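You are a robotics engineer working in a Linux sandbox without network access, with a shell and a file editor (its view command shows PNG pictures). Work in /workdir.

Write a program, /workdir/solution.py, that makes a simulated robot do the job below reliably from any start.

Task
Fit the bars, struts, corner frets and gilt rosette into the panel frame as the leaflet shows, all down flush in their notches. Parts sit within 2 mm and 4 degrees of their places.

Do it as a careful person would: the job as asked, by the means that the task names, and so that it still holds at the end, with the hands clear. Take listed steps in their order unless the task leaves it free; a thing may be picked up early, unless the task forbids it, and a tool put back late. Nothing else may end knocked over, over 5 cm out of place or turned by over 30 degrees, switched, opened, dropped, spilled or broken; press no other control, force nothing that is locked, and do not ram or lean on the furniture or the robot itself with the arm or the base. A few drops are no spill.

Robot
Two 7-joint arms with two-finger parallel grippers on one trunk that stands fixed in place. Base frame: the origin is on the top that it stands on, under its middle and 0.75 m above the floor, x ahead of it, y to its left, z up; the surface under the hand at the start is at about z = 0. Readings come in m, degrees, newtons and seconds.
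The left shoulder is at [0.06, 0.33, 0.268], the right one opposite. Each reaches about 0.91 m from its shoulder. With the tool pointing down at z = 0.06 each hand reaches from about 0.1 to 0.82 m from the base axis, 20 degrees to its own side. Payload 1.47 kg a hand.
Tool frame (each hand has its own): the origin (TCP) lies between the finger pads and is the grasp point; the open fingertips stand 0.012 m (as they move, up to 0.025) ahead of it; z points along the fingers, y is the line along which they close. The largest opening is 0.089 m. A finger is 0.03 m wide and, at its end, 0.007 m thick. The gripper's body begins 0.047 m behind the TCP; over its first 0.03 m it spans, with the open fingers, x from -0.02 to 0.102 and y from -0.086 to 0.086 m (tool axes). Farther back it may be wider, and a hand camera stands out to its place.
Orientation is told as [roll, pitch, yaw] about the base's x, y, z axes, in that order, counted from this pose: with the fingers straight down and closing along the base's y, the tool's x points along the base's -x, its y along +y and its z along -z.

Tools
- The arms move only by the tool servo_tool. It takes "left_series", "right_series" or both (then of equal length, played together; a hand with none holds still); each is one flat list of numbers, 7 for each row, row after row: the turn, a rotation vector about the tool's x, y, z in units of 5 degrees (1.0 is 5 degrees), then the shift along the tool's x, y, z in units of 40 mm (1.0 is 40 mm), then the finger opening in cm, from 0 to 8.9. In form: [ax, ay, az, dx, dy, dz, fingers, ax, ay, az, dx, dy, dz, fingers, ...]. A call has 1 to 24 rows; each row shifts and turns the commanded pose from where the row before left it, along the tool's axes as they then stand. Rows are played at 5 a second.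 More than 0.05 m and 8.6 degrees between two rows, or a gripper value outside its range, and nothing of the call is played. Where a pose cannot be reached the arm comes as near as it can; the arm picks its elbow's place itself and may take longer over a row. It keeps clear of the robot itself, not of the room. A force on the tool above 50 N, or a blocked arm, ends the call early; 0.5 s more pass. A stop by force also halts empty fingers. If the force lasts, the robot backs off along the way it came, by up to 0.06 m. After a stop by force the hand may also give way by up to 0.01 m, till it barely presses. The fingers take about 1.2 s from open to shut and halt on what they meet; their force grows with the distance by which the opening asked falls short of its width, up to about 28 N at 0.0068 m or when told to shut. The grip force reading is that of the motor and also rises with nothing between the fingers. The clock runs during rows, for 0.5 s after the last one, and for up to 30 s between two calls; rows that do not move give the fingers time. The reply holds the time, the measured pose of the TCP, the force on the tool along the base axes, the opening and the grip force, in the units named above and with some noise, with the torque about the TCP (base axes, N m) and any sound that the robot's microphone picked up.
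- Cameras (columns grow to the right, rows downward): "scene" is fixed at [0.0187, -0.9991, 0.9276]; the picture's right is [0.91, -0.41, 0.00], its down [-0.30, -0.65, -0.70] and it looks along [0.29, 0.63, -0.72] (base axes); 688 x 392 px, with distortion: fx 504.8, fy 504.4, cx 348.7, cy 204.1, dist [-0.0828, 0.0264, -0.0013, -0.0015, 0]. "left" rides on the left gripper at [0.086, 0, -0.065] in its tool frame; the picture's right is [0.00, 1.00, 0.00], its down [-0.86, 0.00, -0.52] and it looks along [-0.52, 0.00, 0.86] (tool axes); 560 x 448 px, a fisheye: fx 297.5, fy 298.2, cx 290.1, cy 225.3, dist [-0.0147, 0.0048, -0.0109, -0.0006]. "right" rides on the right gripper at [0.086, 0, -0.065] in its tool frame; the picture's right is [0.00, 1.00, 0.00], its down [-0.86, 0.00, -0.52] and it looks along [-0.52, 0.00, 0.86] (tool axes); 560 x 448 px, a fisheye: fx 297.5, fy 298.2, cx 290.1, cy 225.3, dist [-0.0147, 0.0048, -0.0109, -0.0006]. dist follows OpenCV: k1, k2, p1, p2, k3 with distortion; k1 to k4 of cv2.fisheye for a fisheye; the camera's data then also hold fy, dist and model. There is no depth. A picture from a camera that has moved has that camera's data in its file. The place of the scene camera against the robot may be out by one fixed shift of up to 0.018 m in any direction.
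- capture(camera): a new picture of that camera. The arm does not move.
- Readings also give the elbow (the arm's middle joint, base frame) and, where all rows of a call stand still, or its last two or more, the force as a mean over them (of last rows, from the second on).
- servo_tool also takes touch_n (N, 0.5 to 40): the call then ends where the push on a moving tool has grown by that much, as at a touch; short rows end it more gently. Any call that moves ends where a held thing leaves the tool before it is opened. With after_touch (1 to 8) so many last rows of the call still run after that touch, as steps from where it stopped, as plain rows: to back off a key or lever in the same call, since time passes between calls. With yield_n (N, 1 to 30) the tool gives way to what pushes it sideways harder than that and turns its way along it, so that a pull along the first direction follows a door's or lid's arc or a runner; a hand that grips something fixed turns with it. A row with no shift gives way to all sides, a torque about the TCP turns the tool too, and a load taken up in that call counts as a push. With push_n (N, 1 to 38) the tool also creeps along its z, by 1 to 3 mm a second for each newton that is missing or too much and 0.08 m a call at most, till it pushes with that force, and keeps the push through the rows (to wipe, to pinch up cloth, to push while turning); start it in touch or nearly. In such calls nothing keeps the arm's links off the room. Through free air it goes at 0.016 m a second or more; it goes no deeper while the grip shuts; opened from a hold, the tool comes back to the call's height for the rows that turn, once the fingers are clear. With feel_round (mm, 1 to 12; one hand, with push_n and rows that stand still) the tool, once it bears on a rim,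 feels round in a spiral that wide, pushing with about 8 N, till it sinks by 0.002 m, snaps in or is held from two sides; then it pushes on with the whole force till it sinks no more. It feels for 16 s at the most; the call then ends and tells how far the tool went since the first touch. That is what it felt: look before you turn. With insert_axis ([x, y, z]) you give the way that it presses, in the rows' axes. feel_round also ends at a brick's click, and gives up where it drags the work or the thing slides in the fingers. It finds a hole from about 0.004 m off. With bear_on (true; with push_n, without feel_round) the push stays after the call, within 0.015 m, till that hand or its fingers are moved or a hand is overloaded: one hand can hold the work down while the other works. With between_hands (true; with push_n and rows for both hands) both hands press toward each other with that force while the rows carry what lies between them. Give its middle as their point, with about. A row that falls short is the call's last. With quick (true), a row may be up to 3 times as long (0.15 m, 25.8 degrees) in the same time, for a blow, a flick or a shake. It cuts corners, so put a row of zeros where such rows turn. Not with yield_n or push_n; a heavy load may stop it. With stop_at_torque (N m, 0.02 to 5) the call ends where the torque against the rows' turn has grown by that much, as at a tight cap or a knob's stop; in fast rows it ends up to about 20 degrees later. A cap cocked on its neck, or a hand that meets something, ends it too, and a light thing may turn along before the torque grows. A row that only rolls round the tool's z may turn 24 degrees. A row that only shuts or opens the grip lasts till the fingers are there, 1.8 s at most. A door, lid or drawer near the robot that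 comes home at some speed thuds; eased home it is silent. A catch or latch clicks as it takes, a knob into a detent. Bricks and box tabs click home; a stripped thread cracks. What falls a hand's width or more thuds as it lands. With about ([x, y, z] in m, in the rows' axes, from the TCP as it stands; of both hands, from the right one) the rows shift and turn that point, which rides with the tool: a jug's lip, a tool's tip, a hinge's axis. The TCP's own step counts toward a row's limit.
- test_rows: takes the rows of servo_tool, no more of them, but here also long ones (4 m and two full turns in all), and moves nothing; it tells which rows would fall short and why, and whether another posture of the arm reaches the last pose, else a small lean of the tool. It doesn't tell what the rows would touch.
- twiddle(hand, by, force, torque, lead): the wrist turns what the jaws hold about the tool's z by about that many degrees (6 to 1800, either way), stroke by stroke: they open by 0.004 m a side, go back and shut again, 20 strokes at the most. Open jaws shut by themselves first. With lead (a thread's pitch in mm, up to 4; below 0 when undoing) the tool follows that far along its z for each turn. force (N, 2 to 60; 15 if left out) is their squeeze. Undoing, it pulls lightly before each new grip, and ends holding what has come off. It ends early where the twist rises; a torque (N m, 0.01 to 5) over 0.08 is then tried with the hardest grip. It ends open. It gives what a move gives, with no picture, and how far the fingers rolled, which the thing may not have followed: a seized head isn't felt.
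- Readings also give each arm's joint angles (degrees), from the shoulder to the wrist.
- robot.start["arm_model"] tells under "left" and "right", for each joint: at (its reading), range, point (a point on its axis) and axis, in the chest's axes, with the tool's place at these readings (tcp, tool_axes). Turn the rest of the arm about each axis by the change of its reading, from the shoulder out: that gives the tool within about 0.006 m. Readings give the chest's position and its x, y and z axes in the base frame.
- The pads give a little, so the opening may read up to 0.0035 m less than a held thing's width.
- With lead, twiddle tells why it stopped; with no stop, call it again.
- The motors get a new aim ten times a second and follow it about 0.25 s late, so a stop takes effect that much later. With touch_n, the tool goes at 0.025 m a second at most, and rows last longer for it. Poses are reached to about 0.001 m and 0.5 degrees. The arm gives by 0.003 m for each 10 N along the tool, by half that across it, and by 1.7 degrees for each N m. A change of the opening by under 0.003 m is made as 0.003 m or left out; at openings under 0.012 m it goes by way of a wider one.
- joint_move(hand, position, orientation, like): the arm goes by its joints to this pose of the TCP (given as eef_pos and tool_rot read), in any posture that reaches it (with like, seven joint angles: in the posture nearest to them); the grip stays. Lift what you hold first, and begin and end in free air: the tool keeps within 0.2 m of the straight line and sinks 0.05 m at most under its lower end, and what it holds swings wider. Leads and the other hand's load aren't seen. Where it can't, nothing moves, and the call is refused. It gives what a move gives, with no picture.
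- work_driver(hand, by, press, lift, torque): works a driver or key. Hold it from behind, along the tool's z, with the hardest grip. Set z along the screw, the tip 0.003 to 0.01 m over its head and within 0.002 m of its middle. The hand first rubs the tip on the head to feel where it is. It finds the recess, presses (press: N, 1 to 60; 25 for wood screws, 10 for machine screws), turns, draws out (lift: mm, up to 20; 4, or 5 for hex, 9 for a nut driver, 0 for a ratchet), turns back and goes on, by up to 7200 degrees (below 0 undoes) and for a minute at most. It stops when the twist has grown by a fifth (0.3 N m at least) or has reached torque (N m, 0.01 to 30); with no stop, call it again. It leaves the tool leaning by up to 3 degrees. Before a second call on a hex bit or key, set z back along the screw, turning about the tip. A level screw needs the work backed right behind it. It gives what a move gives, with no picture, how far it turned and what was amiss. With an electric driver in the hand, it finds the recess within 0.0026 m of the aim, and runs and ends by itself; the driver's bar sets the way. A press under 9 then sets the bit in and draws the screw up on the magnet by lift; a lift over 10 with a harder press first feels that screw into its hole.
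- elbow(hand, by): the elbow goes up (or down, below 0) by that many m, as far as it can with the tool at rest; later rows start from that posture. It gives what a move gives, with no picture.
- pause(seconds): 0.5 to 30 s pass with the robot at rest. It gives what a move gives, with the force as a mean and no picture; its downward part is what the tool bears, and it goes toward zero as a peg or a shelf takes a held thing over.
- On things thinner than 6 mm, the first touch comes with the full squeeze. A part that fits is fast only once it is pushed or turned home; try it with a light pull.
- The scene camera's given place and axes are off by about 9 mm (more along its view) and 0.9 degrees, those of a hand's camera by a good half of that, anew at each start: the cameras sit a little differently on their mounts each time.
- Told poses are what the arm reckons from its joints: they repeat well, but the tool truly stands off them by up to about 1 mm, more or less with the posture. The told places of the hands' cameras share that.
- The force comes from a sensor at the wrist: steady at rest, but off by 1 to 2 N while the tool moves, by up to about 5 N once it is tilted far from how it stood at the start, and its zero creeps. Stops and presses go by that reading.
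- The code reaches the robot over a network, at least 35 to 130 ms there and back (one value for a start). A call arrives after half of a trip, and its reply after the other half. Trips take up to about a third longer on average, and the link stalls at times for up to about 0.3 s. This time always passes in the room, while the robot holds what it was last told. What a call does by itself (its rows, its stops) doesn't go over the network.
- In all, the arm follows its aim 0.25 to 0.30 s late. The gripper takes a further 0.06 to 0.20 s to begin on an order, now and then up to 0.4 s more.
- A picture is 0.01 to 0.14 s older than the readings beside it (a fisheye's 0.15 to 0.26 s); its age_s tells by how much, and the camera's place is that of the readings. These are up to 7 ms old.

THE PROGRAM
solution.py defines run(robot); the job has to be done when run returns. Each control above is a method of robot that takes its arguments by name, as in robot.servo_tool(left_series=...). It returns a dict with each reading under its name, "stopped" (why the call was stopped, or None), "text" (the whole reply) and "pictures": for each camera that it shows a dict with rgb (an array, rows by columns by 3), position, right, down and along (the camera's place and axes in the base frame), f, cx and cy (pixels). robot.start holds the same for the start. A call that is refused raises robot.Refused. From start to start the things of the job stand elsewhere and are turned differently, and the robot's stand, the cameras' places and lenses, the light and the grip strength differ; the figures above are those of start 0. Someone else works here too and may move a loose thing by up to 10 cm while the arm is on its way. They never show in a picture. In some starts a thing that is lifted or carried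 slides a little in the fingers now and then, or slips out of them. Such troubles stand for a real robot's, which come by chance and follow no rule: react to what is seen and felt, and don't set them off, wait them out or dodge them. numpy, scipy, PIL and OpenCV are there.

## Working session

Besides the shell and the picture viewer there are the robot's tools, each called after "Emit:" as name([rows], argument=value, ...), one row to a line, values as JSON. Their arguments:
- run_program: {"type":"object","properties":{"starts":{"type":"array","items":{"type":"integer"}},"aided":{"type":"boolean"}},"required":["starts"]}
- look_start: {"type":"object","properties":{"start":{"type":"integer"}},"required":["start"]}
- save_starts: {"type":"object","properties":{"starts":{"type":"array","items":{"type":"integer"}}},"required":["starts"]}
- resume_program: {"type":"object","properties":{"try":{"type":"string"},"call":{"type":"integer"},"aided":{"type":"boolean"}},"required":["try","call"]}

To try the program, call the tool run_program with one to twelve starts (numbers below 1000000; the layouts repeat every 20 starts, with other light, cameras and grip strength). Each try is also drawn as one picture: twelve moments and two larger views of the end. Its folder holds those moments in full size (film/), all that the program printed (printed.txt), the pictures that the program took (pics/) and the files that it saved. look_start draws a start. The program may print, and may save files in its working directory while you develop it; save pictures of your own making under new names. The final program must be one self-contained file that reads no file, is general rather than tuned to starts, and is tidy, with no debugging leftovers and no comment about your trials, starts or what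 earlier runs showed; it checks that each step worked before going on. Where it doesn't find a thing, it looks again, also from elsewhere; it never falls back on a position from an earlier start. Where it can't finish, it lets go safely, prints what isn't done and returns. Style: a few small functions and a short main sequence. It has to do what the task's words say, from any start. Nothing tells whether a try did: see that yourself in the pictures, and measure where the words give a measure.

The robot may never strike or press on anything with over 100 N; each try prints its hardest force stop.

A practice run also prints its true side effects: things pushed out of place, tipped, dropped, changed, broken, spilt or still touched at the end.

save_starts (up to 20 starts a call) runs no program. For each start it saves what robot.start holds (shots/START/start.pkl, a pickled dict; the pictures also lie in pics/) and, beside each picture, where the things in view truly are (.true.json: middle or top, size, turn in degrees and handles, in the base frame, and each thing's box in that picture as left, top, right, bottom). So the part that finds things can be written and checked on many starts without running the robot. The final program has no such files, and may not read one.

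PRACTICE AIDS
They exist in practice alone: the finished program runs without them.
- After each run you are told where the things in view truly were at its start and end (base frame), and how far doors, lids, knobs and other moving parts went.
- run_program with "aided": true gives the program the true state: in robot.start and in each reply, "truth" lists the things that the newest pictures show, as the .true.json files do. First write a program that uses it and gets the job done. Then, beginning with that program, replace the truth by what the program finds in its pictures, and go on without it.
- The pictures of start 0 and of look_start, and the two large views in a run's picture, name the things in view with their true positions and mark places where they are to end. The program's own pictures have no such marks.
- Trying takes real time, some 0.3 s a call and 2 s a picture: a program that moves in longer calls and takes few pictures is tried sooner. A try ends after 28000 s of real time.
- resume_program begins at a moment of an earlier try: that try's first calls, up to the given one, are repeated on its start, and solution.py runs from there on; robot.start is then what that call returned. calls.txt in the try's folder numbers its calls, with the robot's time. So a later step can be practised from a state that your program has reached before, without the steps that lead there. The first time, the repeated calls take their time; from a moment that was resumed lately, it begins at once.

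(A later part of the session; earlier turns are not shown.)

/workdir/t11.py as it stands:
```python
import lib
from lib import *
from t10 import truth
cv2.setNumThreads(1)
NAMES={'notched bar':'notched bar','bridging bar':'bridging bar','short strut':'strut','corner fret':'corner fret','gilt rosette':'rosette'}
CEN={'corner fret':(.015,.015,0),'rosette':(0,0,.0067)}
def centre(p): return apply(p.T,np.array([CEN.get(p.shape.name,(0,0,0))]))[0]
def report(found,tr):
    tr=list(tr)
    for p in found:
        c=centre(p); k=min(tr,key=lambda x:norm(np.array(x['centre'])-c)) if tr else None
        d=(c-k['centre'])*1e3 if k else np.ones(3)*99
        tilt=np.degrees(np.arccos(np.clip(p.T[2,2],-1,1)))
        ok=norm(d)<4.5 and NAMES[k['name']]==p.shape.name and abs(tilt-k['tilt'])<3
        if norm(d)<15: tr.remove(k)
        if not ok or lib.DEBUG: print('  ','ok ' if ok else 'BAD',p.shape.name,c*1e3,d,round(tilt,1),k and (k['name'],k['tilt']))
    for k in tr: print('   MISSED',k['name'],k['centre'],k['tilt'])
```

```bash
cd /workdir && cat src/e_plan.py src/f_job.py src/z_debug.txt src/exp4.py
```

```text
# ---------------------------------------------------------------- choosing a grasp

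Grasp = namedtuple("Grasp", "cost part tool width opening target lift")
BODY = np.r_[lattice([-0.02, 0.04, 0.102], [-0.086, 0, 0.086], [-0.047]), lattice([-0.05, 0.11], [-0.06, 0.06], [-0.1]),
             lattice([-0.05, 0.05], [-0.05, 0.05], [-0.18, -0.28])]


def finger_points(width, opening):
    """Points in the tool frame over the room that both fingers need while they shut on that width."""
    tip, inner = fingertip(width), opening / 2
    across = np.linspace(-0.015, 0.015, 7)
    points = np.r_[lattice(across, [inner, inner + 0.007], tip - np.array([0, 5, 10]) * MM),
                   lattice(across, [inner, inner + 0.0115], tip - np.array([17, 25, 33]) * MM),
                   lattice(across[::3], [inner, inner + 0.021], tip - np.array([40, 50]) * MM)]
    return np.r_[points, points * [1, -1, 1]]


def solids(work, but=None):
    """Boxes and poses of all there is to bump into, but for one part."""
    things = [(thing.shape.boxes, thing.T) for thing in work.things() if thing is not but]
    return things + [(BOARD, work.board), (BACKING, work.frame)]


def clearance(points, solids):
    """Least distance of points from the solids, up to 3 cm."""
    gaps = [0.03]
    for boxes, T in solids:
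        local = apply(inv(T), points)
        close = ((boxes[:, 0] < local.max(0) + 0.03) & (boxes[:, 1] > local.min(0) - 0.03)).all(1)
        gaps.append(distance(boxes[close], local).min())
    return min(gaps)


def strain(work, T):
    """A cost for the tool standing at T: for a hard reach, a twisted wrist, a lean, and passing the board's ends."""
    wrist = T[:3, 3] - 0.247 * T[:3, 2] - work.hand.shoulder
    x, y, z = apply(inv(work.board) @ T, BODY).T
    overhang = max((x - 0.17 - 0.4 * z).max(), (np.abs(y) - 0.43 - np.maximum(z - 0.15, 0)).max())
    excesses = [(0.235 - norm(wrist[:2])) / 0.012, (norm(wrist) - 0.62) / 0.012, overhang / 0.02, (0.005 - z.min()) / 0.005,
                (abs(work.hand.twist(T)) / DEG - 135) / 8, (np.arccos(-T[2, 2].clip(-1, 1)) / DEG - 20) / 15]
    return np.sum(np.maximum(excesses, 0) ** 2)


def holds(part):
    """Ways to hold a part as it lies: a cost, the tool's pose in the part's frame, and the width between the pads."""
    shape, down = part.shape, -part.T[2, :3]
    for (centre, axis, width, cost), way in itertools.product(shape.pinches, (1, -1)):
        if abs(axis @ down) > 0.75:
            continue
        y = axis * way
        x = np.cross(y, down) / norm(np.cross(y, down))
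        square = pose(centre, Rotation.from_matrix(np.array([x, y, np.cross(x, y)]).T).as_rotvec())
        cost += (x @ (shape.middle - centre) > 3 * MM) * (1.5 if shape in BARS else -0.5)
        pitch, depth, aside = lattice((0, -12, 12, -25, 25, 42, 60), (9.5, 6.5, 4, 2), (0, -7, 7, -12.5, 12.5)).T
        tips = square @ pose(turn=np.outer(pitch * DEG, (0, 1, 0))) @ pose(np.c_[aside, 0 * aside, depth] * MM)
        pads = [lattice(spread(-0.014, 0.014, 2 * MM), [side * (width / 2 - 4 * MM)], spread(-0.015, -MM, MM)) for side in (1, -1)]
        contact = np.min([(distance(shape.boxes, apply(tips, pad)) < 0).mean(1) for pad in pads], 0)
        costs = cost + np.abs(pitch) / 10 + np.abs(aside) / 10 + 1.5 / (contact + 1e-3) - 1.5
        yield from ((c, T @ pose(-UP * fingertip(width)), width) for c, T in zip(costs[contact > 0.11], tips[contact > 0.11]))


def room_to_take(part, tool, width, others):
    """The cost of a tight squeeze for the open fingers round the part, and the best opening."""
    options = [(np.inf, None)]
    if distance(part.shape.boxes, apply(tool, finger_points(width, width + 5 * MM))).min() > 1.2 * MM:
        for spare, price in ((12 * MM, 0), (8 * MM, 1), (5 * MM, 3)):
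            room = clearance(apply(part.T @ tool, finger_points(width, width + spare)), others)
            options += [(price + 2.5 * max(3.5 - room / MM, 0), width + spare)] * bool(room > MM)
    return min(options)


def release_height(target, tool, width, others):
    """How far above the target a part has to be let go for the fingers to be free there, or None."""
    points = apply(target @ tool, finger_points(width, width + 7 * MM))
    return next((lift for lift in np.arange(8) * MM if clearance(points + UP * lift, others) > 0.4 * MM), None)


def plan_grasp(work, part, targets, best):
    """The cheapest way to take the part to one of the target poses, if it is cheaper than the best so far."""
    others = solids(work, but=part)
    if clearance(apply(raised(part.T, 8 * MM), part.shape.skin), others) < -2 * MM:
        return best
    options = [(cost + strain(work, part.T @ tool) + RANDOM.uniform(0, min(work.setbacks, 4)), tool, width)
               for cost, tool, width in holds(part)]
    for cost, tool, width in sorted(options, key=lambda option: option[0]):
        if cost >= best.cost:
            break
        squeeze, opening = room_to_take(part, tool, width, others)
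        for target in targets if cost + squeeze < best.cost else ():
            turning = abs(work.hand.twist(target @ tool) - work.hand.twist(part.T @ tool)) / np.pi
            total = cost + squeeze + strain(work, target @ tool) + turning
            lift = release_height(target, tool, width, others) if total < best.cost else None
            if lift is not None and total + lift / (3 * MM) < best.cost:
                best = Grasp(total + lift / (3 * MM), part, tool, width, opening, target, lift)
    return best


def free_spots(work, shape, rests, but=None):
    """The roomiest poses for setting a part down on this hand's side of the board, one for each heading."""
    others, spots = solids(work, but)[:-2], []
    middles = lattice([0, -0.04, 0.04, 0.08], np.array([0.22, 0.19, 0.25, 0.28, 0.31, 0.34]) * work.hand.side, [-0.004])
    for rest, turn in itertools.product(rests, range(0, 360, 30)):
        lying = spin(turn) @ pose(apply(rest, shape.middle[None])[0] * [-1, -1, 0]) @ rest
        poses = [work.board @ T for T in pose(middles) @ lying if (np.abs(apply(T, shape.skin)[:, :2]) < (0.16, 0.385)).all()]
        rooms = [clearance(apply(T, shape.skin), others) for T in poses]
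        spots += [poses[np.argmax(rooms)]] if max(rooms, default=0) > 0.012 else []
    return spots


def plan_next(work, shape):
    """The best grasp to seat a part of this shape; failing a good one, to shift such a part or one in its way."""
    best = Grasp(80, *[None] * 6)
    parts = [part for part in work.loose if part.shape is shape]
    seats = [work.frame @ place @ twin for place in work.free_places(shape) for twin in shape.twins]
    for part in parts:
        best = plan_grasp(work, part, seats, best)
    to_seat, best = best, best._replace(cost=best.cost - 10)
    near = [other for other in work.loose if other.shape is not shape
            and clearance(apply(other.T, other.shape.skin), [(shape.boxes, part.T) for part in parts]) < 0.015]
    for group in (parts, near):
        for part in group if best.part is to_seat.part and best.cost > 0 else ():
            rests = [np.eye(4)] + part.shape.sides * bool(part.T[2, 2] < -0.5)
            best = plan_grasp(work, part, free_spots(work, part.shape, rests, but=part), best)
    return (to_seat, True) if best.target is to_seat.target else (best, False)


# ---------------------------------------------------------------- looking round

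CLEAR = 0.08
FRAME_VIEWS = [(-90, 0.16, 20), (0, 0.12, 5), (90, 0.1, 5), (45, 0.07, 0), (-45, 0.07, 0)]
SIDE_VIEWS = [(0, 0.2, -90, 10), (0, 0.2, 0, 15), (0.03, 0.3, 0, 10), (-0.03, 0.3, 50, 15), (0, 0.25, 90, 10), (0.05, 0.27, 135, 15)]


class Work:
    """The hand at work and what it knows: the board, the frame, and the seated and the loose parts."""

    def __init__(self, robot):
        self.hand, self.other = Hand(robot, "right"), Hand(robot, "left")
        self.board = self.frame = self.paper = self.held = None
        self.seated, self.loose, self.surveyed, self.setbacks = [], [], False, 0

    def things(self):
        return [Part(FRAME, self.frame)] + [Part(shape, self.frame @ T) for shape, T in self.seated] + self.loose

    def free_places(self, shape):
        return [place for place in shape.places if not any(place is T for _, T in self.seated)]

    def missing(self):
        return [shape for shape in ORDER for _ in self.free_places(shape)]

    def change_hands(self):
        self.hand.park()
        self.hand, self.other, self.surveyed = self.other, self.hand, False


def study_frame(work):
    """Find the frame, and on it the true place of the hand's camera; gives the views of it."""
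    hand, mount = work.hand, work.hand.mount
    hand.rise(0.12)
    hand.opening = WIDE
    for y, frame in ((0, work.frame), (0.15, None), (-0.15, None)):
        hand.move(tool_pose((0.4, y, 0.28), 180 + 90 * hand.side, 28), unwind=True)
        views = [hand.look()]
        frame = spot_frame(views[0]) if frame is None else frame
        if frame is None:
            continue
        for yaw, height, pitch in FRAME_VIEWS:
            hand.move(frame @ spin(180 + hand.side * yaw) @ tool_pose((0.035, 0, height), 0, pitch), unwind=True)
            views.append(hand.look())
            frame, hand.mount = fit_mount(views, PAPER, frame, hand.mount, (20, 12, 6), work.seated)
        frame, hand.mount = fit_mount(views, FRAME, frame, hand.mount, (4, 3, 2, 1.5), work.seated)
        seated = [(shape, frame @ T) for shape, T in work.seated]
        log('calibrate', hand.name, hand.mount[:3] * 1e3, frame[:3, 3] * 1e3, rotvec(frame) / DEG, [round(float(support([v], FRAME, frame, seated)[0]), 2) for v in views])
        for v in views: shot('frame', v, [Part(FRAME, frame)] + [Part(*p) for p in seated])
        if min(support([view], FRAME, frame, seated)[0] for view in views) > 0.42:
            work.frame, work.paper = frame, paper_colour(views[1], frame)
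            work.board = frame if work.board is None else work.board
            return views
        hand.mount = mount
    raise Setback("the frame is not to be seen")


def sits_flush(work, views, shape, place):
    """Whether the views show a part of this shape down in that place."""
    T, others = work.frame @ place, [(s, work.frame @ P) for s, P in work.seated if P is not place] + [(FRAME, work.frame)]
    seen = fit(views, shape, T, [2 * MM, 2 * MM, 4 * MM, 6 * DEG, 6 * DEG, 3 * DEG], (8, 6, 4, 3, 2), others)
    stray = norm(apply(seen, shape.skin) - apply(T, shape.skin), axis=1).max()
    log('flush', shape.name, (inv(T) @ seen)[:3, 3] * 1e3, rotvec(inv(T) @ seen) / DEG, 'stray', stray * 1e3, support(views, shape, seen, others)[0], support(views, shape, T, others)[0])
    return stray < 2.5 * MM and support(views, shape, seen, others)[0] > 0.35


def inspect(work):
    """Look at the panel from all round and strike off any part that no longer sits flush; gives the views."""
    views = study_frame(work)
    work.seated = [part for part in work.seated if sits_flush(work, views[1:], *part)]
    return views


def survey(work):
    """Find the loose parts on the frame and on this hand's side of it, each time from slightly other places."""
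    hand, views = work.hand, inspect(work)
    for x, y, yaw, pitch in SIDE_VIEWS:
        x, y = (x, y * hand.side) + RANDOM.uniform(-0.01, 0.01, 2) * min(work.setbacks, 3)
        hand.move(work.board @ tool_pose((x, y, 0.17), 180 + yaw * hand.side, pitch), unwind=True)
        views.append(hand.look())
    find_loose(work, views)
    work.surveyed = True
    for v in views[6:]: shot('survey', v, work.loose)


# ---------------------------------------------------------------- picking and placing

def carry(work, target):
    """Take the held part over a target pose, with its underside just clear of all that lies about."""
    hand, (shape, held) = work.hand, work.held
    height = max(apply(T, thing.skin)[:, 2].max() for thing, T in work.things()) + 0.012
    for T in (hand.aim @ held, target):
        hand.move(raised(T, height - apply(T, shape.skin)[:, 2].min()) @ inv(held), pace=0.03, unwind=T is target)


def pick(work, grasp):
    """Look at the part again from close by, and take hold of it."""
    hand, part = work.hand, grasp.part
    hand.rise(CLEAR)
    hand.opening = grasp.opening
    hand.move(raised(part.T @ grasp.tool @ pose(-UP * 0.03), 0.035), unwind=True)
    view = hand.look()
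    others = [thing for thing in work.things() if thing is not part]
    seen, edges, count = refined([view], part, others, part.T[2, 2] > 0.999)
    log('pick', part.shape.name, 'moved', (seen.T - part.T)[:3, 3] * 1e3, rotvec(seen.T @ inv(part.T)) / DEG, edges, count, firmness([view], *seen, others))
    shot('pick', view, [seen])
    if edges < 0.42:
        raise Setback(f"the {part.shape.name} is not where it was")
    hand.move(seen.T @ grasp.tool @ pose(-UP * 0.03))
    if hand.feel(seen.T @ grasp.tool, 5):
        raise Setback("the fingers met something")
    gap = hand.fingers(0)
    work.loose = [thing for thing in work.loose if thing is not part]
    work.held = Part(part.shape, inv(hand.tool) @ seen.T)
    if not -5 * MM < gap - grasp.width < 3 * MM:
        work.held = None
        hand.fingers(grasp.opening)
        raise Setback(f"the fingers missed the {part.shape.name}")


def let_go(work):
    hand = work.hand
    hand.fingers(min(float(hand.read("finger_gap")) + 7 * MM, WIDE))
    work.held = None
    hand.move(hand.aim @ pose(-UP * 0.02), pace=0.01)


def set_down(work, target):
    """Put the held part on the board."""
    hand, (shape, held) = work.hand, work.held
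    carry(work, target)
    hand.feel(raised(target, -6 * MM) @ inv(held), 4)
    log('set down', (hand.tool @ held - target)[:3, 3] * 1e3)
    let_go(work)
    work.loose.append(Part(shape, target))


def sight(work):
    """Measure the part in the fingers and the frame under it in one picture."""
    view, (shape, held) = work.hand.look(), work.held
    sigma = [2 * MM, 0.7 * MM, 0.7 * MM, 0.5 * DEG, 1.5 * DEG, 0.5 * DEG]
    T = fit([view], shape, view.tool @ held, sigma, (8, 5, 3, 2, 2), axes=view.tool[:3, :3])
    others = [(s, work.frame @ P) for s, P in work.seated] + [(shape, T)]
    frame = fit([view], FRAME, work.frame, [2 * MM, 2 * MM, 0.5 * MM, 0.1 * DEG, 0.1 * DEG, DEG], (8, 5, 3, 2, 1.5), others)
    new = inv(view.tool) @ T
    log('held', (new - held)[:3, 3] * 1e3, rotvec(new @ inv(held)) / DEG, *support([view], shape, T), firmness([view], shape, T), 'frame', (frame - work.frame)[:3, 3] * 1e3, rotvec(frame @ inv(work.frame)) / DEG, support([view], FRAME, frame, others)[0])
    shot('held', view, [Part(shape, T), Part(FRAME, frame)])
    shift, turn = gap_between(view.tool @ held, T)
    if shift > 2 * MM or turn > 2.5 * DEG or support([view], shape, T)[0] < 0.42:
        raise Setback(f"the {shape.name} has slid in the fingers")
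    if support([view], FRAME, frame, others)[0] < 0.42:
        raise Setback("the frame is not where it was")
    work.held, work.frame = Part(shape, inv(view.tool) @ T), frame


def let_in(work, spot, lift):
    """Lower the held part into its notches, trying a little to each side while it bears on their rims."""
    hand = work.hand
    for shift in np.array([(0, 0, 0), (0.7, 0.3, 0), (-0.7, -0.3, 0), (0.3, -0.7, 0), (-0.3, 0.7, 0)]) * MM:
        hand.move(raised(work.frame @ spot, 0.023) @ inv(work.held.T), pace=0.01)
        sight(work)
        seat = work.frame @ spot @ pose(shift) @ inv(work.held.T)
        hand.move(raised(seat, 0.021))
        hand.feel(raised(seat, lift - 1.5 * MM), 8, pace=0.003)
        log('down', shift * 1e3, 'lift', lift * 1e3, 'at', (inv(work.frame @ spot) @ hand.tool @ work.held.T)[:3, 3] * 1e3)
        if hand.tool[2, 3] - seat[2, 3] < 8 * MM + lift / 4:
            return
    raise Setback(f"the {work.held.shape.name} does not go in")


def press_home(work, shape, T):
    """Push a part down with the shut fingertips; gives how far it then stands above its place T."""
    hand = work.hand
    hand.rise(0.062)
    top = apply(T, np.array([[*shape.middle[:2], shape.boxes[:, 1, 2].max()]]))[0]
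    flush = tool_pose(top + UP * fingertip(0), lean_and_yaw(hand.aim)[1] / DEG)
    hand.opening = 0
    hand.move(raised(flush, 0.024))
    hand.fingers(0)
    hand.feel(raised(flush, -5 * MM), 8)
    height = hand.tool[2, 3] - flush[2, 3]
    hand.rise(CLEAR)
    return height


def seat(work, grasp):
    """Fit the held part into its place, press it home and check it by touch and by sight."""
    shape, spot = grasp.part.shape, inv(work.frame) @ grasp.target
    place = min(work.free_places(shape), key=lambda T: norm((T - spot)[:3, 3]))
    carry(work, grasp.target)
    sight(work)
    let_in(work, spot, grasp.lift)
    let_go(work)
    height = press_home(work, shape, work.frame @ spot)
    view = work.hand.look()
    seen, edges, _ = refined([view], Part(shape, work.frame @ spot), work.things(), True)
    log('placed', 'height', height * 1e3, (inv(work.frame @ spot) @ seen.T)[:3, 3] * 1e3, rotvec(inv(work.frame @ spot) @ seen.T) / DEG, edges)
    shot('placed', view, [seen])
    if abs(height) > 2 * MM or edges < 0.42:
        raise Setback(f"the {shape.name} does not sit flush")
    work.seated.append((shape, place))


def put_aside(work):
    """After a setback, set down whatever is still in the fingers."""
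    hand, (shape, held) = work.hand, work.held
    if hand.fingers(0) < 5 * MM:
        work.held = None
        return
    lying = hand.aim @ held
    spots = free_spots(work, shape, [np.eye(4)]) or [raised(lying, 0.021 - lying[2, 3])]
    set_down(work, min(spots, key=lambda T: strain(work, T @ inv(held)) + gap_between(T, lying)[1]))


# ---------------------------------------------------------------- the job

def advance(work):
    """Do the next thing that the job needs."""
    if work.held:
        put_aside(work)
    elif not work.surveyed:
        survey(work)
    else:
        grasp, to_seat = plan_next(work, work.missing()[0])
        if grasp.part is None:
            return work.change_hands()
        log('=====', grasp.part.shape.name, 'seat' if to_seat else 'SHIFT', 'cost', grasp.cost, 'width', grasp.width, 'open', grasp.opening, 'lift', grasp.lift, 'tips', (grasp.tool @ pose(UP * fingertip(grasp.width)))[:3, 3] * 1e3, grasp.tool[:3, 2], 'at', grasp.part.T[:3, 3] * 1e3, grasp.part.T[2, :3])
        pick(work, grasp)
        if to_seat:
            seat(work, grasp)
        else:
            set_down(work, grasp.target)
        if not work.missing():
            inspect(work)


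def run(robot):
    work = Work(robot)
    work.change_hands()
    for _ in range(45):
        try:
            if work.missing():
                advance(work)
        except (Setback, robot.Refused) as trouble:
            print(f"Looking again: {trouble}.")
            log('SETBACK', trouble)
            work.setbacks, work.surveyed = work.setbacks + 1, False
    work.hand.park()
    print("Not fitted:", [shape.name for shape in work.missing()])


np.set_printoptions(precision=2, suppress=True, linewidth=400)
_LOG, _N = open('log.txt', 'w'), [0]


def log(*a):
    print(*[round(float(x), 3) if isinstance(x, (float, np.floating)) else x for x in a], file=_LOG, flush=True)


def shot(tag, view, items):
    import pickle
    _N[0] += 1
    log('   shot', _N[0], tag)
    pickle.dump(dict(lens=view.lens, tool=view.tool, opening=view.opening, T=view.T, items=[(p.shape.name, p.T) for p in items]), open(f's{_N[0]:03d}_{tag}.pkl', 'wb'))


def restore(robot, path, seated):
    import pickle
    d = pickle.load(open(path, 'rb'))
    work = Work(robot)
    hand = work.hand
    off = inv(View(d['lens'], d['tool'], d['opening'], np.zeros(6)).told) @ d['T']
    hand.mount, hand.opening = np.r_[off[:3, 3], rotvec(off)], 0
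    (name, T), (_, work.frame) = d['items']
    work.board = work.frame
    work.held = Part([s for s in ORDER if s.name == name][0], inv(d['tool']) @ T)
    work.seated = seated
    return work


def circle_in(hand, seat, lift, newtons=4):
    for radius in np.array([1.2, 1.2, 1.6, 1.6, 2, 2]) * MM:
        hand.feel(raised(seat, lift - 1.5 * MM), newtons, pace=0.003)
        height = hand.tool[2, 3] - seat[2, 3]
        log('  feel ->', (inv(seat) @ hand.tool)[:3, 3] * 1e3, hand.read('ft_force'))
        if height < lift + 1.2 * MM:
            return
        k = np.arange(1, 21)
        r, a = radius * np.minimum(np.minimum(k, 20 - k) / 2, 1), k * 2 * np.pi / 12
        steps = np.c_[r * np.cos(a), r * np.sin(a), height - np.minimum(1 + 0.12 * k, 3) * MM]
        hand.play(list(pose(steps) @ seat))
        log('  circle ->', (inv(seat) @ hand.tool)[:3, 3] * 1e3, 'cmd', steps[-1, 2] * 1e3, hand.read('ft_force'))
        seat = pose((hand.tool - hand.aim)[:3, 3] * [1, 1, 0]) @ seat


def run(robot):
    work = restore(robot, '/workdir/runs/009_start25/s047_held.pkl', [(s, T) for s in BARS for T in s.places] + [(STRUT, STRUT.places[3])])
    hand = work.hand
    spot = min([STRUT.places[0] @ t for t in STRUT.twins], key=lambda T: gap_between(work.frame @ T, hand.tool @ work.held.T)[1])
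    for dx, dy in ((0, 0), (1, 0), (-1.8, 0), (0, 1.2), (0.5, -1.2)):
        t = hand.reading['clock']
        seat = pose((dx * MM, dy * MM, 0)) @ work.frame @ spot @ inv(work.held.T)
        hand.move(raised(seat, 0.021))
        log('TRY', dx, dy)
        circle_in(hand, seat, 0)
        log('time', hand.reading['clock'] - t)
        hand.move(raised(hand.aim, 0.024), pace=0.006)
        try:
            sight(work)
        except Setback as e:
            log(e)
```

View /workdir/start0/pics/000_scene.png

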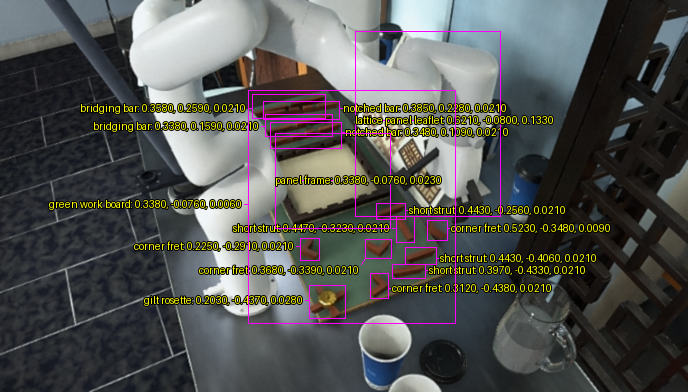

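```bash
cd /workdir && cat lib.py show.py t13.py t10.py; ls runs/009_start25 | head -20; grep -v "   play" runs/009_start25/log.txt | grep -v shot | cut -c1-260 | head -150
```

```text
import pickle, json, sys, time, glob
_src=''.join(open(f'/workdir/src/{n}').read() for n in sorted(__import__('os').listdir('/workdir/src')) if n[1]=='_' and n.endswith('.py'))
open('/tmp/_all.py','w').write(_src)
exec(compile(_src,'/tmp/_all.py','exec'))
np.set_printoptions(precision=2, suppress=True, linewidth=170)
def draw(view,items,scale=1,g=0.6):
    im=cv2.resize(np.clip(view.image,0,255).astype(np.uint8)[:,:,::-1],None,fx=scale,fy=scale,interpolation=cv2.INTER_CUBIC)
    for it in items:
        shape,T=it[:2]
        pts,sl,off,w=measure(view,shape,T,2.5)
        col={'frame':(255,255,0),'notched bar':(0,255,255),'bridging bar':(255,0,255)}.get(shape.name,(0,255,255))
        for p in (view.pixel(pts)+.5)*scale-.5: cv2.circle(im,(int(round(p[0])),int(round(p[1]))),0 if scale<2 else 1,col,-1)
    return im
def mosaic(ims,cols,out='/workdir/v/t.png'):
    ims=list(ims)
    while len(ims)%cols: ims.append(ims[0]*0)
    cv2.imwrite(out,np.vstack([np.hstack(ims[k:k+cols]) for k in range(0,len(ims),cols)]))
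def log(*a): pass
def shot(*a): pass
SH={s.name:s for s in ORDER+[FRAME]}
def load_shot(f):
    d=pickle.load(open(f,'rb'))
    off=inv(View(d['lens'],d['tool'],d['opening'],np.zeros(6)).told)@d['T']
    v=View(d['lens'],d['tool'],d['opening'],np.r_[off[:3,3],rotvec(off)])
    return v,[Part(SH[n],T) for n,T in d['items']]
def run_views(run, hand, numbers, mount, opening=0.089):
    """views rebuilt from a run's saved pictures"""
    from PIL import Image
    run=glob.glob(f'/workdir/runs/{run}*')[0]; out=[]
    for n in numbers:
        lens=json.load(open(f'{run}/pics/{n:03d}_{hand}.json')); lens['rgb']=np.array(Image.open(f'{run}/pics/{n:03d}_{hand}.png').convert('RGB'))
        cam=np.eye(4); cam[:3,:3]=np.array([(0,1,0),(-.856,0,-.517),(-.517,0,.856)]).T; cam[:3,3]=(.086,0,-.065)
        told=np.eye(4); told[:3,:3]=np.array([lens[k] for k in ('right','down','along')]).T; told[:3,3]=lens['position']
        out.append(View(lens,told@inv(cam),opening,mount))
    return out
# show.py rundir cols scale [raw] [crop=x0,y0,x1,y1] numbers...
from lib import *
run=glob.glob(f'runs/{sys.argv[1]}*')[0]; cols=int(sys.argv[2]); sc=float(sys.argv[3]); a=sys.argv[4:]
raw='raw' in a; crop=[list(map(int,x[5:].split(','))) for x in a if x.startswith('crop=')]
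ims=[]
for n in a:
    if n=='raw' or n.startswith('crop='): continue
    for f in sorted(glob.glob(f'{run}/s{int(n):03d}_*.pkl' if n.isdigit() else f'{run}/s*_{n}.pkl')):
        v,items=load_shot(f)
        im=draw(v,[] if raw else items,sc)
        if crop: x0,y0,x1,y1=[int(c*sc) for c in crop[0]]; im=im[y0:y1,x0:x1].copy()
        cv2.putText(im,f.split('/')[-1][:-4],(4,14),0,0.5,(0,0,255),1); ims.append(im)
mosaic(ims,cols)
# planner + detector bench on stored surveys
import lib
from lib import *
from t11 import report, NAMES
from t10 import truth
cv2.setNumThreads(1)
class R: pass
def setup(s,h,fresh=False):
    DD=pickle.load(open(f'runs/005_start{s}/survey2.pkl','rb'))
    r=R(); r.start=pickle.load(open(f'shots/{s}/start.pkl','rb'))
    w=Work(r); D=DD[h]
    if h=='left': w.hand,w.other=w.other,w.hand
    w.frame=w.board=D['frame']; w.paper=D['paper']
    try:
        if fresh: raise FileNotFoundError
        w.loose=[Part(SH[n],T) for n,T in pickle.load(open(f'/workdir/v/loose{s}{h}.pkl','rb'))]
    except FileNotFoundError:
        t=time.time(); find_loose(w,[View(*c,D['mount']) for c in D['views']])
        print(s,h,len(w.loose),round(time.time()-t,1))
        report(w.loose,[x for x in truth(s) if x['name'] in NAMES and (x['centre'][1]-w.frame[1,3])*w.hand.side>0])
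        pickle.dump([(p.shape.name,p.T) for p in w.loose],open(f'/workdir/v/loose{s}{h}.pkl','wb'))
    return w
def describe(w,g):
    tips=g.tool@pose(UP*fingertip(g.width))
    return f"{g.cost:.1f} w {g.width*1e3:.0f} tips {tips[:3,3]*1e3} z {g.tool[:3,2]} open {g.opening*1e3:.0f} lift {g.lift*1e3:.0f} lean {np.degrees(np.arccos(-(g.part.T@g.tool)[2,2].clip(-1,1))):.0f} tilt {np.degrees(np.arccos(min(g.part.T[2,2],1))):.0f} at {(inv(w.board)@g.part.T)[:3,3]*1e3}"
def simulate(w,tag):
    while w.missing():
        shape=w.missing()[0]; t=time.time()
        g,to_seat=plan_next(w,shape)
        if g.part is None:
            if any(p.shape is shape for p in w.loose): print(tag,shape.name,'NO GRASP',[(p.T[:3,3]*1e3,p.T[2,:3]) for p in w.loose if p.shape is shape],round(time.time()-t,1))
            w.seated+= [(shape,T) for T in w.free_places(shape)]; continue
        if g.cost>float(__import__("os").environ.get("C",7)) or not to_seat: print(tag,g.part.shape.name,'seat' if to_seat else 'SHIFT',describe(w,g),round(time.time()-t,1))
        w.loose=[p for p in w.loose if p is not g.part]
        if to_seat: w.seated.append((shape,min(w.free_places(shape),key=lambda T:norm((w.frame@T-g.target)[:3,3]))))
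        else: w.loose.append(Part(g.part.shape,g.target))
if __name__=='__main__':
  for s in map(int,sys.argv[1].split(',')):
    for h in ('left','right'):
        simulate(setup(s,h,len(sys.argv)>2),s)
from lib import *
def truth(s):
    seen={}
    for c in ('scene','left','right'):
        for x in json.load(open(f'/workdir/shots/{s}/pics/000_{c}.true.json'))['things']:
            if x.get('centre'): seen[(x['name'],tuple(x['centre']))]=x
    return list(seen.values())
if __name__=='__main__':
    for x in truth(8): print(x)
    for sh in ORDER: print(sh.name,len(sh.skin),len(sh.edges))
calls.txt
film
film.png
log.txt
pics
printed.txt
s001_frame.pkl
s002_frame.pkl
s003_frame.pkl
s004_frame.pkl
s005_frame.pkl
s006_frame.pkl
s007_survey.pkl
s008_survey.pkl
s009_survey.pkl
s010_survey.pkl
s011_survey.pkl
s012_survey.pkl
s013_pick.pkl
s014_held.pkl
calibrate left [-0.62 -2.2  -4.05] [387.49  24.04  25.35] [ 0.   -0.    0.22] [0.63, 0.65, 0.69, 0.68, 0.68, 0.67]
   found bridging bar [387.5  258.95  20.48] [-0. -0.  1.] 0.673
   found notched bar [397.   308.94  20.63] [-0. -0.  1.] 0.643
   found notched bar [397.28 208.99  20.84] [-0.  0.  1.] 0.676
   found bridging bar [406.94 358.92  20.78] [-0.  0.  1.] 0.68
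===== notched bar seat cost 0.483 width 0.012 open 0.024 lift 0.0 tips [-21.   0.  -5.] [ 0.  0. -1.] at [397.28 208.99  20.84] [-0.  0.  1.]
pick notched bar moved [ 0.39 -0.13 -0.01] [ 0.   -0.   -0.07] 0.697 230 [(0.67, 36), (0.7, 194)]
held [0.39 0.66 0.29] [ 0.05 -0.58 -0.32] 0.763 118 [(0.57, 29), (0.83, 89)] frame [ 0.21  0.66 -0.05] [ 0.04 -0.02  0.05] 0.621
held [0.38 0.19 0.02] [ 0.02 -0.02 -0.03] 0.791 117 [(0.58, 29), (0.86, 88)] frame [-0.28 -0.24  0.1 ] [ 0.04 -0.02 -0.07] 0.658
down [0. 0. 0.] lift 0.0 at [-0.28  0.04 -0.45]
placed height -0.462 [-0.6  -0.13 -0.04] [-0.    0.   -0.15] 0.734
===== notched bar seat cost 0.89 width 0.012 open 0.024 lift 0.0 tips [-21.   0.  -2.] [ 0.  0. -1.] at [397.   308.94  20.63] [-0. -0.  1.]
pick notched bar moved [ 0.28 -0.28  0.03] [-0.    0.    0.09] 0.703 232 [(0.62, 38), (0.72, 194)]
held [0.99 0.88 0.24] [ 0.06 -0.93 -0.34] 0.706 126 [(0.48, 30), (0.78, 96)] frame [ 0.03 -0.54 -0.09] [-0.02  0.01  0.01] 0.617
held [0.09 0.1  0.09] [-0.01 -0.28  0.01] 0.742 126 [(0.51, 28), (0.81, 98)] frame [-0.2   0.04 -0.1 ] [-0.01  0.01 -0.  ] 0.602
down [0. 0. 0.] lift 0.0 at [-0.14  0.2   0.5 ]
placed height -0.119 [-0.56 -0.63 -0.04] [-0.   0.  -0.1] 0.745
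===== bridging bar seat cost 0.827 width 0.012 open 0.024 lift 0.0 tips [15.  0. -5.] [ 0.  0. -1.] at [406.94 358.92  20.78] [-0.  0.  1.]
pick bridging bar moved [ 0.01 -0.2   0.01] [ 0.   -0.   -0.09] 0.724 209 [(0.59, 16), (0.73, 193)]
held [ 0.51  1.03 -0.14] [ 0.08 -0.49 -0.19] 0.766 105 [(0.72, 12), (0.77, 93)] frame [ 0.01  0.44 -0.67] [ 0.    0.   -0.01] 0.596
held [-0.11  0.36 -0.15] [ 0.03 -0.44 -0.04] 0.778 105 [(0.88, 11), (0.77, 94)] frame [-0.16 -0.51 -0.04] [-0.    0.01  0.16] 0.613
down [0. 0. 0.] lift 0.0 at [ 0.07 -0.04 -0.05]
placed height 0.164 [ 0.25  0.34 -0.01] [0.   0.   0.05] 0.681
===== bridging bar seat cost 1.291 width 0.012 open 0.024 lift 0.0 tips [15. -0. -2.] [ 0. -0. -1.] at [387.5  258.95  20.48] [-0. -0.  1.]
pick bridging bar moved [ 0.11 -0.4  -0.01] [ 0.    0.   -0.11] 0.711 209 [(0.69, 16), (0.71, 193)]
held [-0.53  0.38  0.09] [ 0.03 -0.62 -0.1 ] 0.75 112 [(0.64, 12), (0.76, 100)] frame [-0.05  0.3  -0.03] [-0.   -0.01 -0.19] 0.655
held [ 0.18  0.4  -0.03] [ 0.03 -0.21 -0.  ] 0.694 113 [(0.65, 12), (0.7, 101)] frame [-0.2  -0.1   0.06] [ 0.   -0.01  0.04] 0.63
down [0. 0. 0.] lift 0.0 at [ 0.55  0.02 -0.61]
placed height 0.103 [ 0.11  0.21 -0.  ] [0.   0.   0.09] 0.703
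calibrate right [  2.16  -7.18 -14.43] [387.98  23.69  25.03] [ 0.05 -0.03  0.21] [0.71, 0.72, 0.76, 0.71, 0.77, 0.77]
flush notched bar [-0.08  0.15 -0.33] [ 0.68  0.03 -0.02] stray 0.493 0.753 0.743
flush notched bar [ 0.18 -0.02 -0.65] [ 0.21 -0.01  0.07] stray 0.73 0.695 0.683
flush bridging bar [-0.35  0.07 -0.12] [ 1.19 -0.03  0.12] stray 0.604 0.766 0.736
flush bridging bar [ 0.17 -0.25 -0.18] [-0.06  0.01  0.05] stray 0.432 0.748 0.692
   found corner fret [ 402.85 -231.12   20.96] [-0. -0.  1.] 0.716
   found strut [ 464.97 -281.52   21.05] [ 0. -0.  1.] 0.719
   found strut [ 460.3  -341.47   21.01] [0. 0. 1.] 0.698
   found strut [ 492.98 -155.68   20.81] [0. 0. 1.] 0.735
   found corner fret [ 379.47 -325.04   20.94] [0. 0. 1.] 0.766
   found corner fret [ 235.27 -202.96   20.94] [ 0. -0.  1.] 0.786
   found strut [ 492.57 -255.54   21.14] [-0. -0.  1.] 0.719
   found rosette [ 256.66 -332.42   21.  ] [0. 0. 1.] 0.721
   found corner fret [ 316.95 -170.39   20.87] [ 0. -0.  1.] 0.732
===== strut seat cost 0.274 width 0.012 open 0.024 lift 0.0 tips [-0.  0. -5.] [-0.  0. -1.] at [ 460.3  -341.47   21.01] [0. 0. 1.]
pick strut moved [ 0.02 -1.01  0.01] [-0.    0.   -0.32] 0.859 79 [(0.89, 12), (0.85, 67)]
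held [-0.16  0.71 -0.  ] [ 0.03 -0.12  0.3 ] 0.738 31 [(0.68, 16), (0.8, 15)] frame [ 0.05 -0.41  0.02] [-0.02  0.03  0.02] 0.763
held [ 0.16 -0.06  0.11] [ 0.   -0.06 -0.  ] 0.769 29 [(0.71, 16), (0.84, 13)] frame [-0.23  0.29  0.  ] [0.01 0.03 0.03] 0.75
down [0. 0. 0.] lift 0.0 at [-0.05 -0.05 -0.29]
placed height -0.094 [-0.12  0.04 -0.01] [-0.   -0.    0.38] 0.821
===== strut seat cost 0.869 width 0.012 open 0.024 lift 0.0 tips [-0. -0. -5.] [-0. -0. -1.] at [ 492.98 -155.68   20.81] [0. 0. 1.]
pick strut moved [-0.44 -0.56  0.01] [ 0.    0.   -0.01] 0.759 79 [(0.81, 12), (0.75, 67)]
held [-0.17  0.7   0.04] [ 0.04 -0.11  0.11] 0.712 33 [(0.6, 16), (0.82, 17)] frame [ 0.13 -0.41  0.06] [ 0.01  0.02 -0.05] 0.784
held [ 0.02 -0.17  0.11] [-0.01  0.01 -0.09] 0.702 30 [(0.6, 16), (0.82, 14)] frame [-0.1   0.33 -0.28] [ 0.    0.02 -0.04] 0.762
down [0. 0. 0.] lift 0.0 at [ 0.25 -0.    7.25]
placed height 0.274 [ 0.25 -0.24 -0.  ] [-0.   0.   0.3] 0.747
===== strut seat cost 2.257 width 0.012 open 0.02 lift 0.0 tips [ 0.  0. -2.] [ 0.  0. -1.] at [ 492.57 -255.54   21.14] [-0. -0.  1.]
pick strut moved [ 0.34 -0.88  0.  ] [-0.    0.   -0.03] 0.824 79 [(0.78, 12), (0.83, 67)]
SETBACK the fingers met something
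calibrate right [  2.06  -7.35 -14.79] [388.04  23.81  25.32] [0.05 0.07 0.17] [0.7, 0.69, 0.73, 0.74, 0.77, 0.77]
flush notched bar [ 0.07  0.19 -0.43] [0.59 0.14 0.04] stray 0.812 0.736 0.729
flush notched bar [ 0.02 -0.09 -0.86] [ 0.44 -0.32  0.01] stray 1.541 0.626 0.611
flush bridging bar [-0.31  0.12 -0.16] [1.19 0.02 0.18] stray 0.751 0.738 0.702
flush bridging bar [ 0.37 -0.19 -0.18] [0.5  0.11 0.05] stray 0.605 0.7 0.654
flush strut [-0.35 -0.1   0.47] [ 0.85 -0.85  0.58] stray 1.157 0.745 0.655
flush strut [-0.84 -0.1   0.29] [-0.03 -0.44 -0.  ] stray 1.064 0.675 0.631
   found corner fret [ 402.87 -231.06   20.96] [ 0. -0.  1.] 0.718
   found strut [ 492.89 -255.62   21.03] [ 0. -0.  1.] 0.752
   found corner fret [ 379.27 -325.1    20.99] [0. 0. 1.] 0.785
   found strut [ 465.25 -281.63   20.93] [-0. -0.  1.] 0.743
   found corner fret [ 235.21 -202.79   21.  ] [ 0. -0.  1.] 0.831
   found rosette [ 256.37 -332.31   21.01] [-0. -0.  1.] 0.717
   found corner fret [ 317.06 -170.23   21.05] [-0. -0.  1.] 0.766
===== strut seat cost 2.46 width 0.012 open 0.02 lift 0.0 tips [-0.  0. -2.] [-0.  0. -1.] at [ 492.89 -255.62   21.03] [ 0. -0.  1.]
pick strut moved [ 0.73 -0.88 -0.  ] [ 0.    0.   -0.29] 0.837 79 [(0.79, 12), (0.85, 67)]
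SETBACK the fingers met something
calibrate right [  2.24  -7.26 -15.05] [387.9   23.94  25.57] [0.05 0.07 0.1 ] [0.7, 0.69, 0.74, 0.74, 0.76, 0.76]
flush notched bar [-0.    0.18 -0.39] [ 0.25  0.09 -0.01] stray 0.609 0.731 0.724
flush notched bar [ 0.3  -0.07 -1.  ] [ 0.32 -0.09  0.05] stray 1.25 0.606 0.6
flush bridging bar [-0.36  0.07 -0.26] [ 1.08 -0.04  0.15] stray 0.667 0.743 0.708
flush bridging bar [ 0.34 -0.16 -0.19] [0.5  0.12 0.05] stray 0.6 0.704 0.67
flush strut [-0.3  -0.24  0.23] [ 0.78 -0.65  0.45] stray 0.793 0.72 0.619
flush strut [-0.78 -0.16  0.06] [-0.25 -0.59  0.02] stray 0.964 0.672 0.622
   found corner fret [ 403.05 -231.21   21.09] [ 0. -0.  1.] 0.703
   found strut [ 465.18 -281.79   21.11] [-0.  0.  1.] 0.759
   found corner fret [ 379.27 -325.17   21.12] [0. 0. 1.] 0.79
   found strut [ 492.94 -255.85   21.19] [-0.  0.  1.] 0.769
   found corner fret [ 235.29 -202.74   21.09] [ 0. -0.  1.] 0.827
   found rosette [ 256.33 -332.21   21.  ] [-0. -0.  1.] 0.726
   found corner fret [ 316.94 -170.3    21.04] [-0.  0.  1.] 0.786
===== strut seat cost 2.514 width 0.012 open 0.02 lift 0.0 tips [ 0. -0. -2.] [ 0. -0. -1.] at [ 492.94 -255.85   21.19] [-0.  0.  1.]
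pick strut moved [-0.04 -0.84  0.01] [ 0.   0.  -0.1] 0.826 78 [(0.72, 12), (0.85, 66)]
SETBACK the fingers met something
calibrate right [  2.41  -7.03 -15.4 ] [388.14  23.82  25.94] [0.05 0.07 0.08] [0.69, 0.7, 0.72, 0.76, 0.76, 0.76]
flush notched bar [ 0.02  0.22 -0.39] [ 0.54  0.02 -0.04] stray 0.522 0.743 0.734
flush notched bar [ 0.11 -0.16 -0.67] [0.23 0.07 0.03] stray 0.844 0.631 0.608
flush bridging bar [-0.4   0.05 -0.21] [ 1.13 -0.09  0.13] stray 0.717 0.744 0.709
flush bridging bar [ 0.4  -0.14 -0.18] [0.48 0.09 0.03] stray 0.582 0.716 0.681
flush strut [-0.24 -0.43 -0.11] [ 0.37 -0.78  0.59] stray 1.065 0.723 0.606
flush strut [-0.81 -0.1   0.09] [-0.06 -0.6   0.06] stray 0.999 0.667 0.628
   found corner fret [ 402.87 -231.1    21.16] [ 0. -0.  1.] 0.735
   found strut [ 464.91 -281.76   21.17] [0. 0. 1.] 0.782
   found corner fret [ 379.13 -325.17   21.11] [0. 0. 1.] 0.788
   found strut [ 492.74 -255.8    21.25] [-0.  0.  1.] 0.781
   found rosette [ 256.02 -332.19   21.05] [-0. -0.  1.] 0.718
   found corner fret [ 316.99 -170.25   21.3 ] [0. 0. 1.] 0.775
   found corner fret [ 235.18 -202.63   21.19] [0. 0. 1.] 0.795
===== strut seat cost 3.706 width 0.012 open 0.024 lift 0.0 tips [ 7.  0. -2.] [ 0.  0. -1.] at [ 492.74 -255.8    21.25] [-0.  0.  1.]
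pick strut moved [ 0.19 -1.88  0.02] [ 0.    0.   -0.26] 0.84 79 [(0.79, 12), (0.85, 67)]
held [-1.13  0.94 -0.2 ] [ 0.05 -0.38  0.16] 0.698 29 [(0.67, 16), (0.73, 13)] frame [0.14 0.61 0.13] [ 0.01 -0.    0.02] 0.746
held [-0.03  0.17 -0.03] [-0.   -0.16  0.11] 0.736 31 [(0.75, 16), (0.72, 15)] frame [ 0.17 -0.18 -0.14] [-0.02  0.01  0.06] 0.766
down [0. 0. 0.] lift 0.0 at [-0.18  0.05 15.06]
held [0.27 0.06 0.03] [-0.01 -0.04  0.07] 0.746 31 [(0.75, 16), (0.74, 15)] frame [ 0.2   0.13 -0.05] [-0.01 -0.01  0.01] 0.764
down [0.7 0.3 0. ] lift 0.0 at [1.35 0.08 7.56]
placed height 5.789 [0.8  0.02 0.01] [-0.   -0.   -0.22] 0.793
SETBACK the strut does not sit flush
calibrate right [  2.39  -6.96 -15.78] [388.13  23.62  26.34] [0.03 0.07 0.01] [0.69, 0.69, 0.71, 0.74, 0.75, 0.74]
flush notched bar [ 0.02  0.2  -0.46] [ 0.41  0.01 -0.02] stray 0.564 0.75 0.743
flush notched bar [ 0.71 -0.17 -0.39] [0.05 0.39 0.06] stray 1.396 0.65 0.624
flush bridging bar [-0.59  0.15 -0.16] [ 1.13 -0.27  0.06] stray 1.002 0.748 0.72
flush bridging bar [ 0.36 -0.18 -0.19] [0.42 0.16 0.06] stray 0.674 0.711 0.665
flush strut [-0.35 -0.36 -0.22] [ 0.23 -0.36  0.57] stray 0.938 0.751 0.655
flush strut [-0.86 -0.05  0.37] [-0.11 -0.46 -0.  ] stray 1.129 0.686 0.643
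   found corner fret [ 402.85 -231.04   21.39] [0. 0. 1.] 0.698
   found strut [ 464.42 -282.64   21.42] [-0.  0.  1.] 0.688
   found corner fret [ 378.96 -325.22   21.31] [0. 0. 1.] 0.742
   found corner fret [ 235.02 -202.38   21.5 ] [0. 0. 1.] 0.803
   found rosette [ 255.74 -331.92   21.12] [-0. -0.  1.] 0.71
   found strut [388.03 104.05  30.87] [0.15 0.   0.99] 0.651
   found corner fret [ 316.95 -170.13   21.63] [0. 0. 1.] 0.758
===== strut seat cost 2.027 width 0.012 open 0.024 lift 0.0 tips [-2.3  -0.   -1.58] [-0.35 -0.   -0.94] at [388.03 104.05  30.87] [0.15 0.   0.99]
pick strut moved [ 0.36  0.52 -0.54] [-1.19 -1.59 -0.34] 0.827 100 [(0.95, 8), (0.82, 92)]
held [-0.58  0.25 -0.08] [ 0.    0.01 -0.02] 0.492 28 [(0.49, 14), (0.5, 14)] frame [ 0.59  1.17 -0.2 ] [-0.02 -0.   -0.04] 0.739
held [-0.53 -0.05 -0.1 ] [ 0.03 -0.53  0.02] 0.708 28 [(0.55, 14), (0.87, 14)] frame [-0.06 -0.27 -0.26] [ 0.    0.   -0.06] 0.714
down [0. 0. 0.] lift 0.0 at [0.09 0.06 8.  ]
held [-1.64 -0.02 -0.18] [ 0.01 -0.6  -0.06] 0.842 31 [(0.84, 15), (0.84, 16)] frame [-0.13  0.07  0.32] [-0.01  0.02  0.02] 0.707
down [0.7 0.3 0. ] lift 0.0 at [ 1.17 -0.23  7.84]
placed height 5.308 [ 2.08 -0.4   0.  ] [ 0.   -0.   -0.28] 0.754
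SETBACK the strut does not sit flush
calibrate right [  1.89  -6.88 -15.53] [388.15  23.95  26.07] [-0.01  0.09  0.02] [0.68, 0.69, 0.72, 0.74, 0.75, 0.75]
flush notched bar [ 0.04  0.17 -0.32] [ 0.29  0.05 -0.02] stray 0.46 0.743 0.74
flush notched bar [-0.17 -0.06 -0.48] [ 0.32 -0.11 -0.04] stray 0.752 0.642 0.63
flush bridging bar [-0.06  0.21 -0.21] [ 1.14 -0.06  0.11] stray 0.612 0.749 0.731
flush bridging bar [ 0.31 -0.14 -0.25] [0.57 0.14 0.04] stray 0.665 0.706 0.666
flush strut [-0.36 -0.3   0.25] [ 0.55 -0.67  0.51] stray 0.833 0.751 0.635
flush strut [-0.88 -0.1   0.15] [ 0.09 -0.34 -0.05] stray 1.006 0.683 0.644
   found corner fret [ 402.87 -230.88   21.28] [ 0. -0.  1.] 0.707
   found strut [ 464.32 -282.35   21.4 ] [0. 0. 1.] 0.709
   found corner fret [ 379.08 -325.     21.23] [0. 0. 1.] 0.751
   found strut [385.69 110.16  32.74] [0.16 0.29 0.95] 0.54
   found corner fret [ 316.83 -170.14   21.44] [0. 0. 1.] 0.762
```

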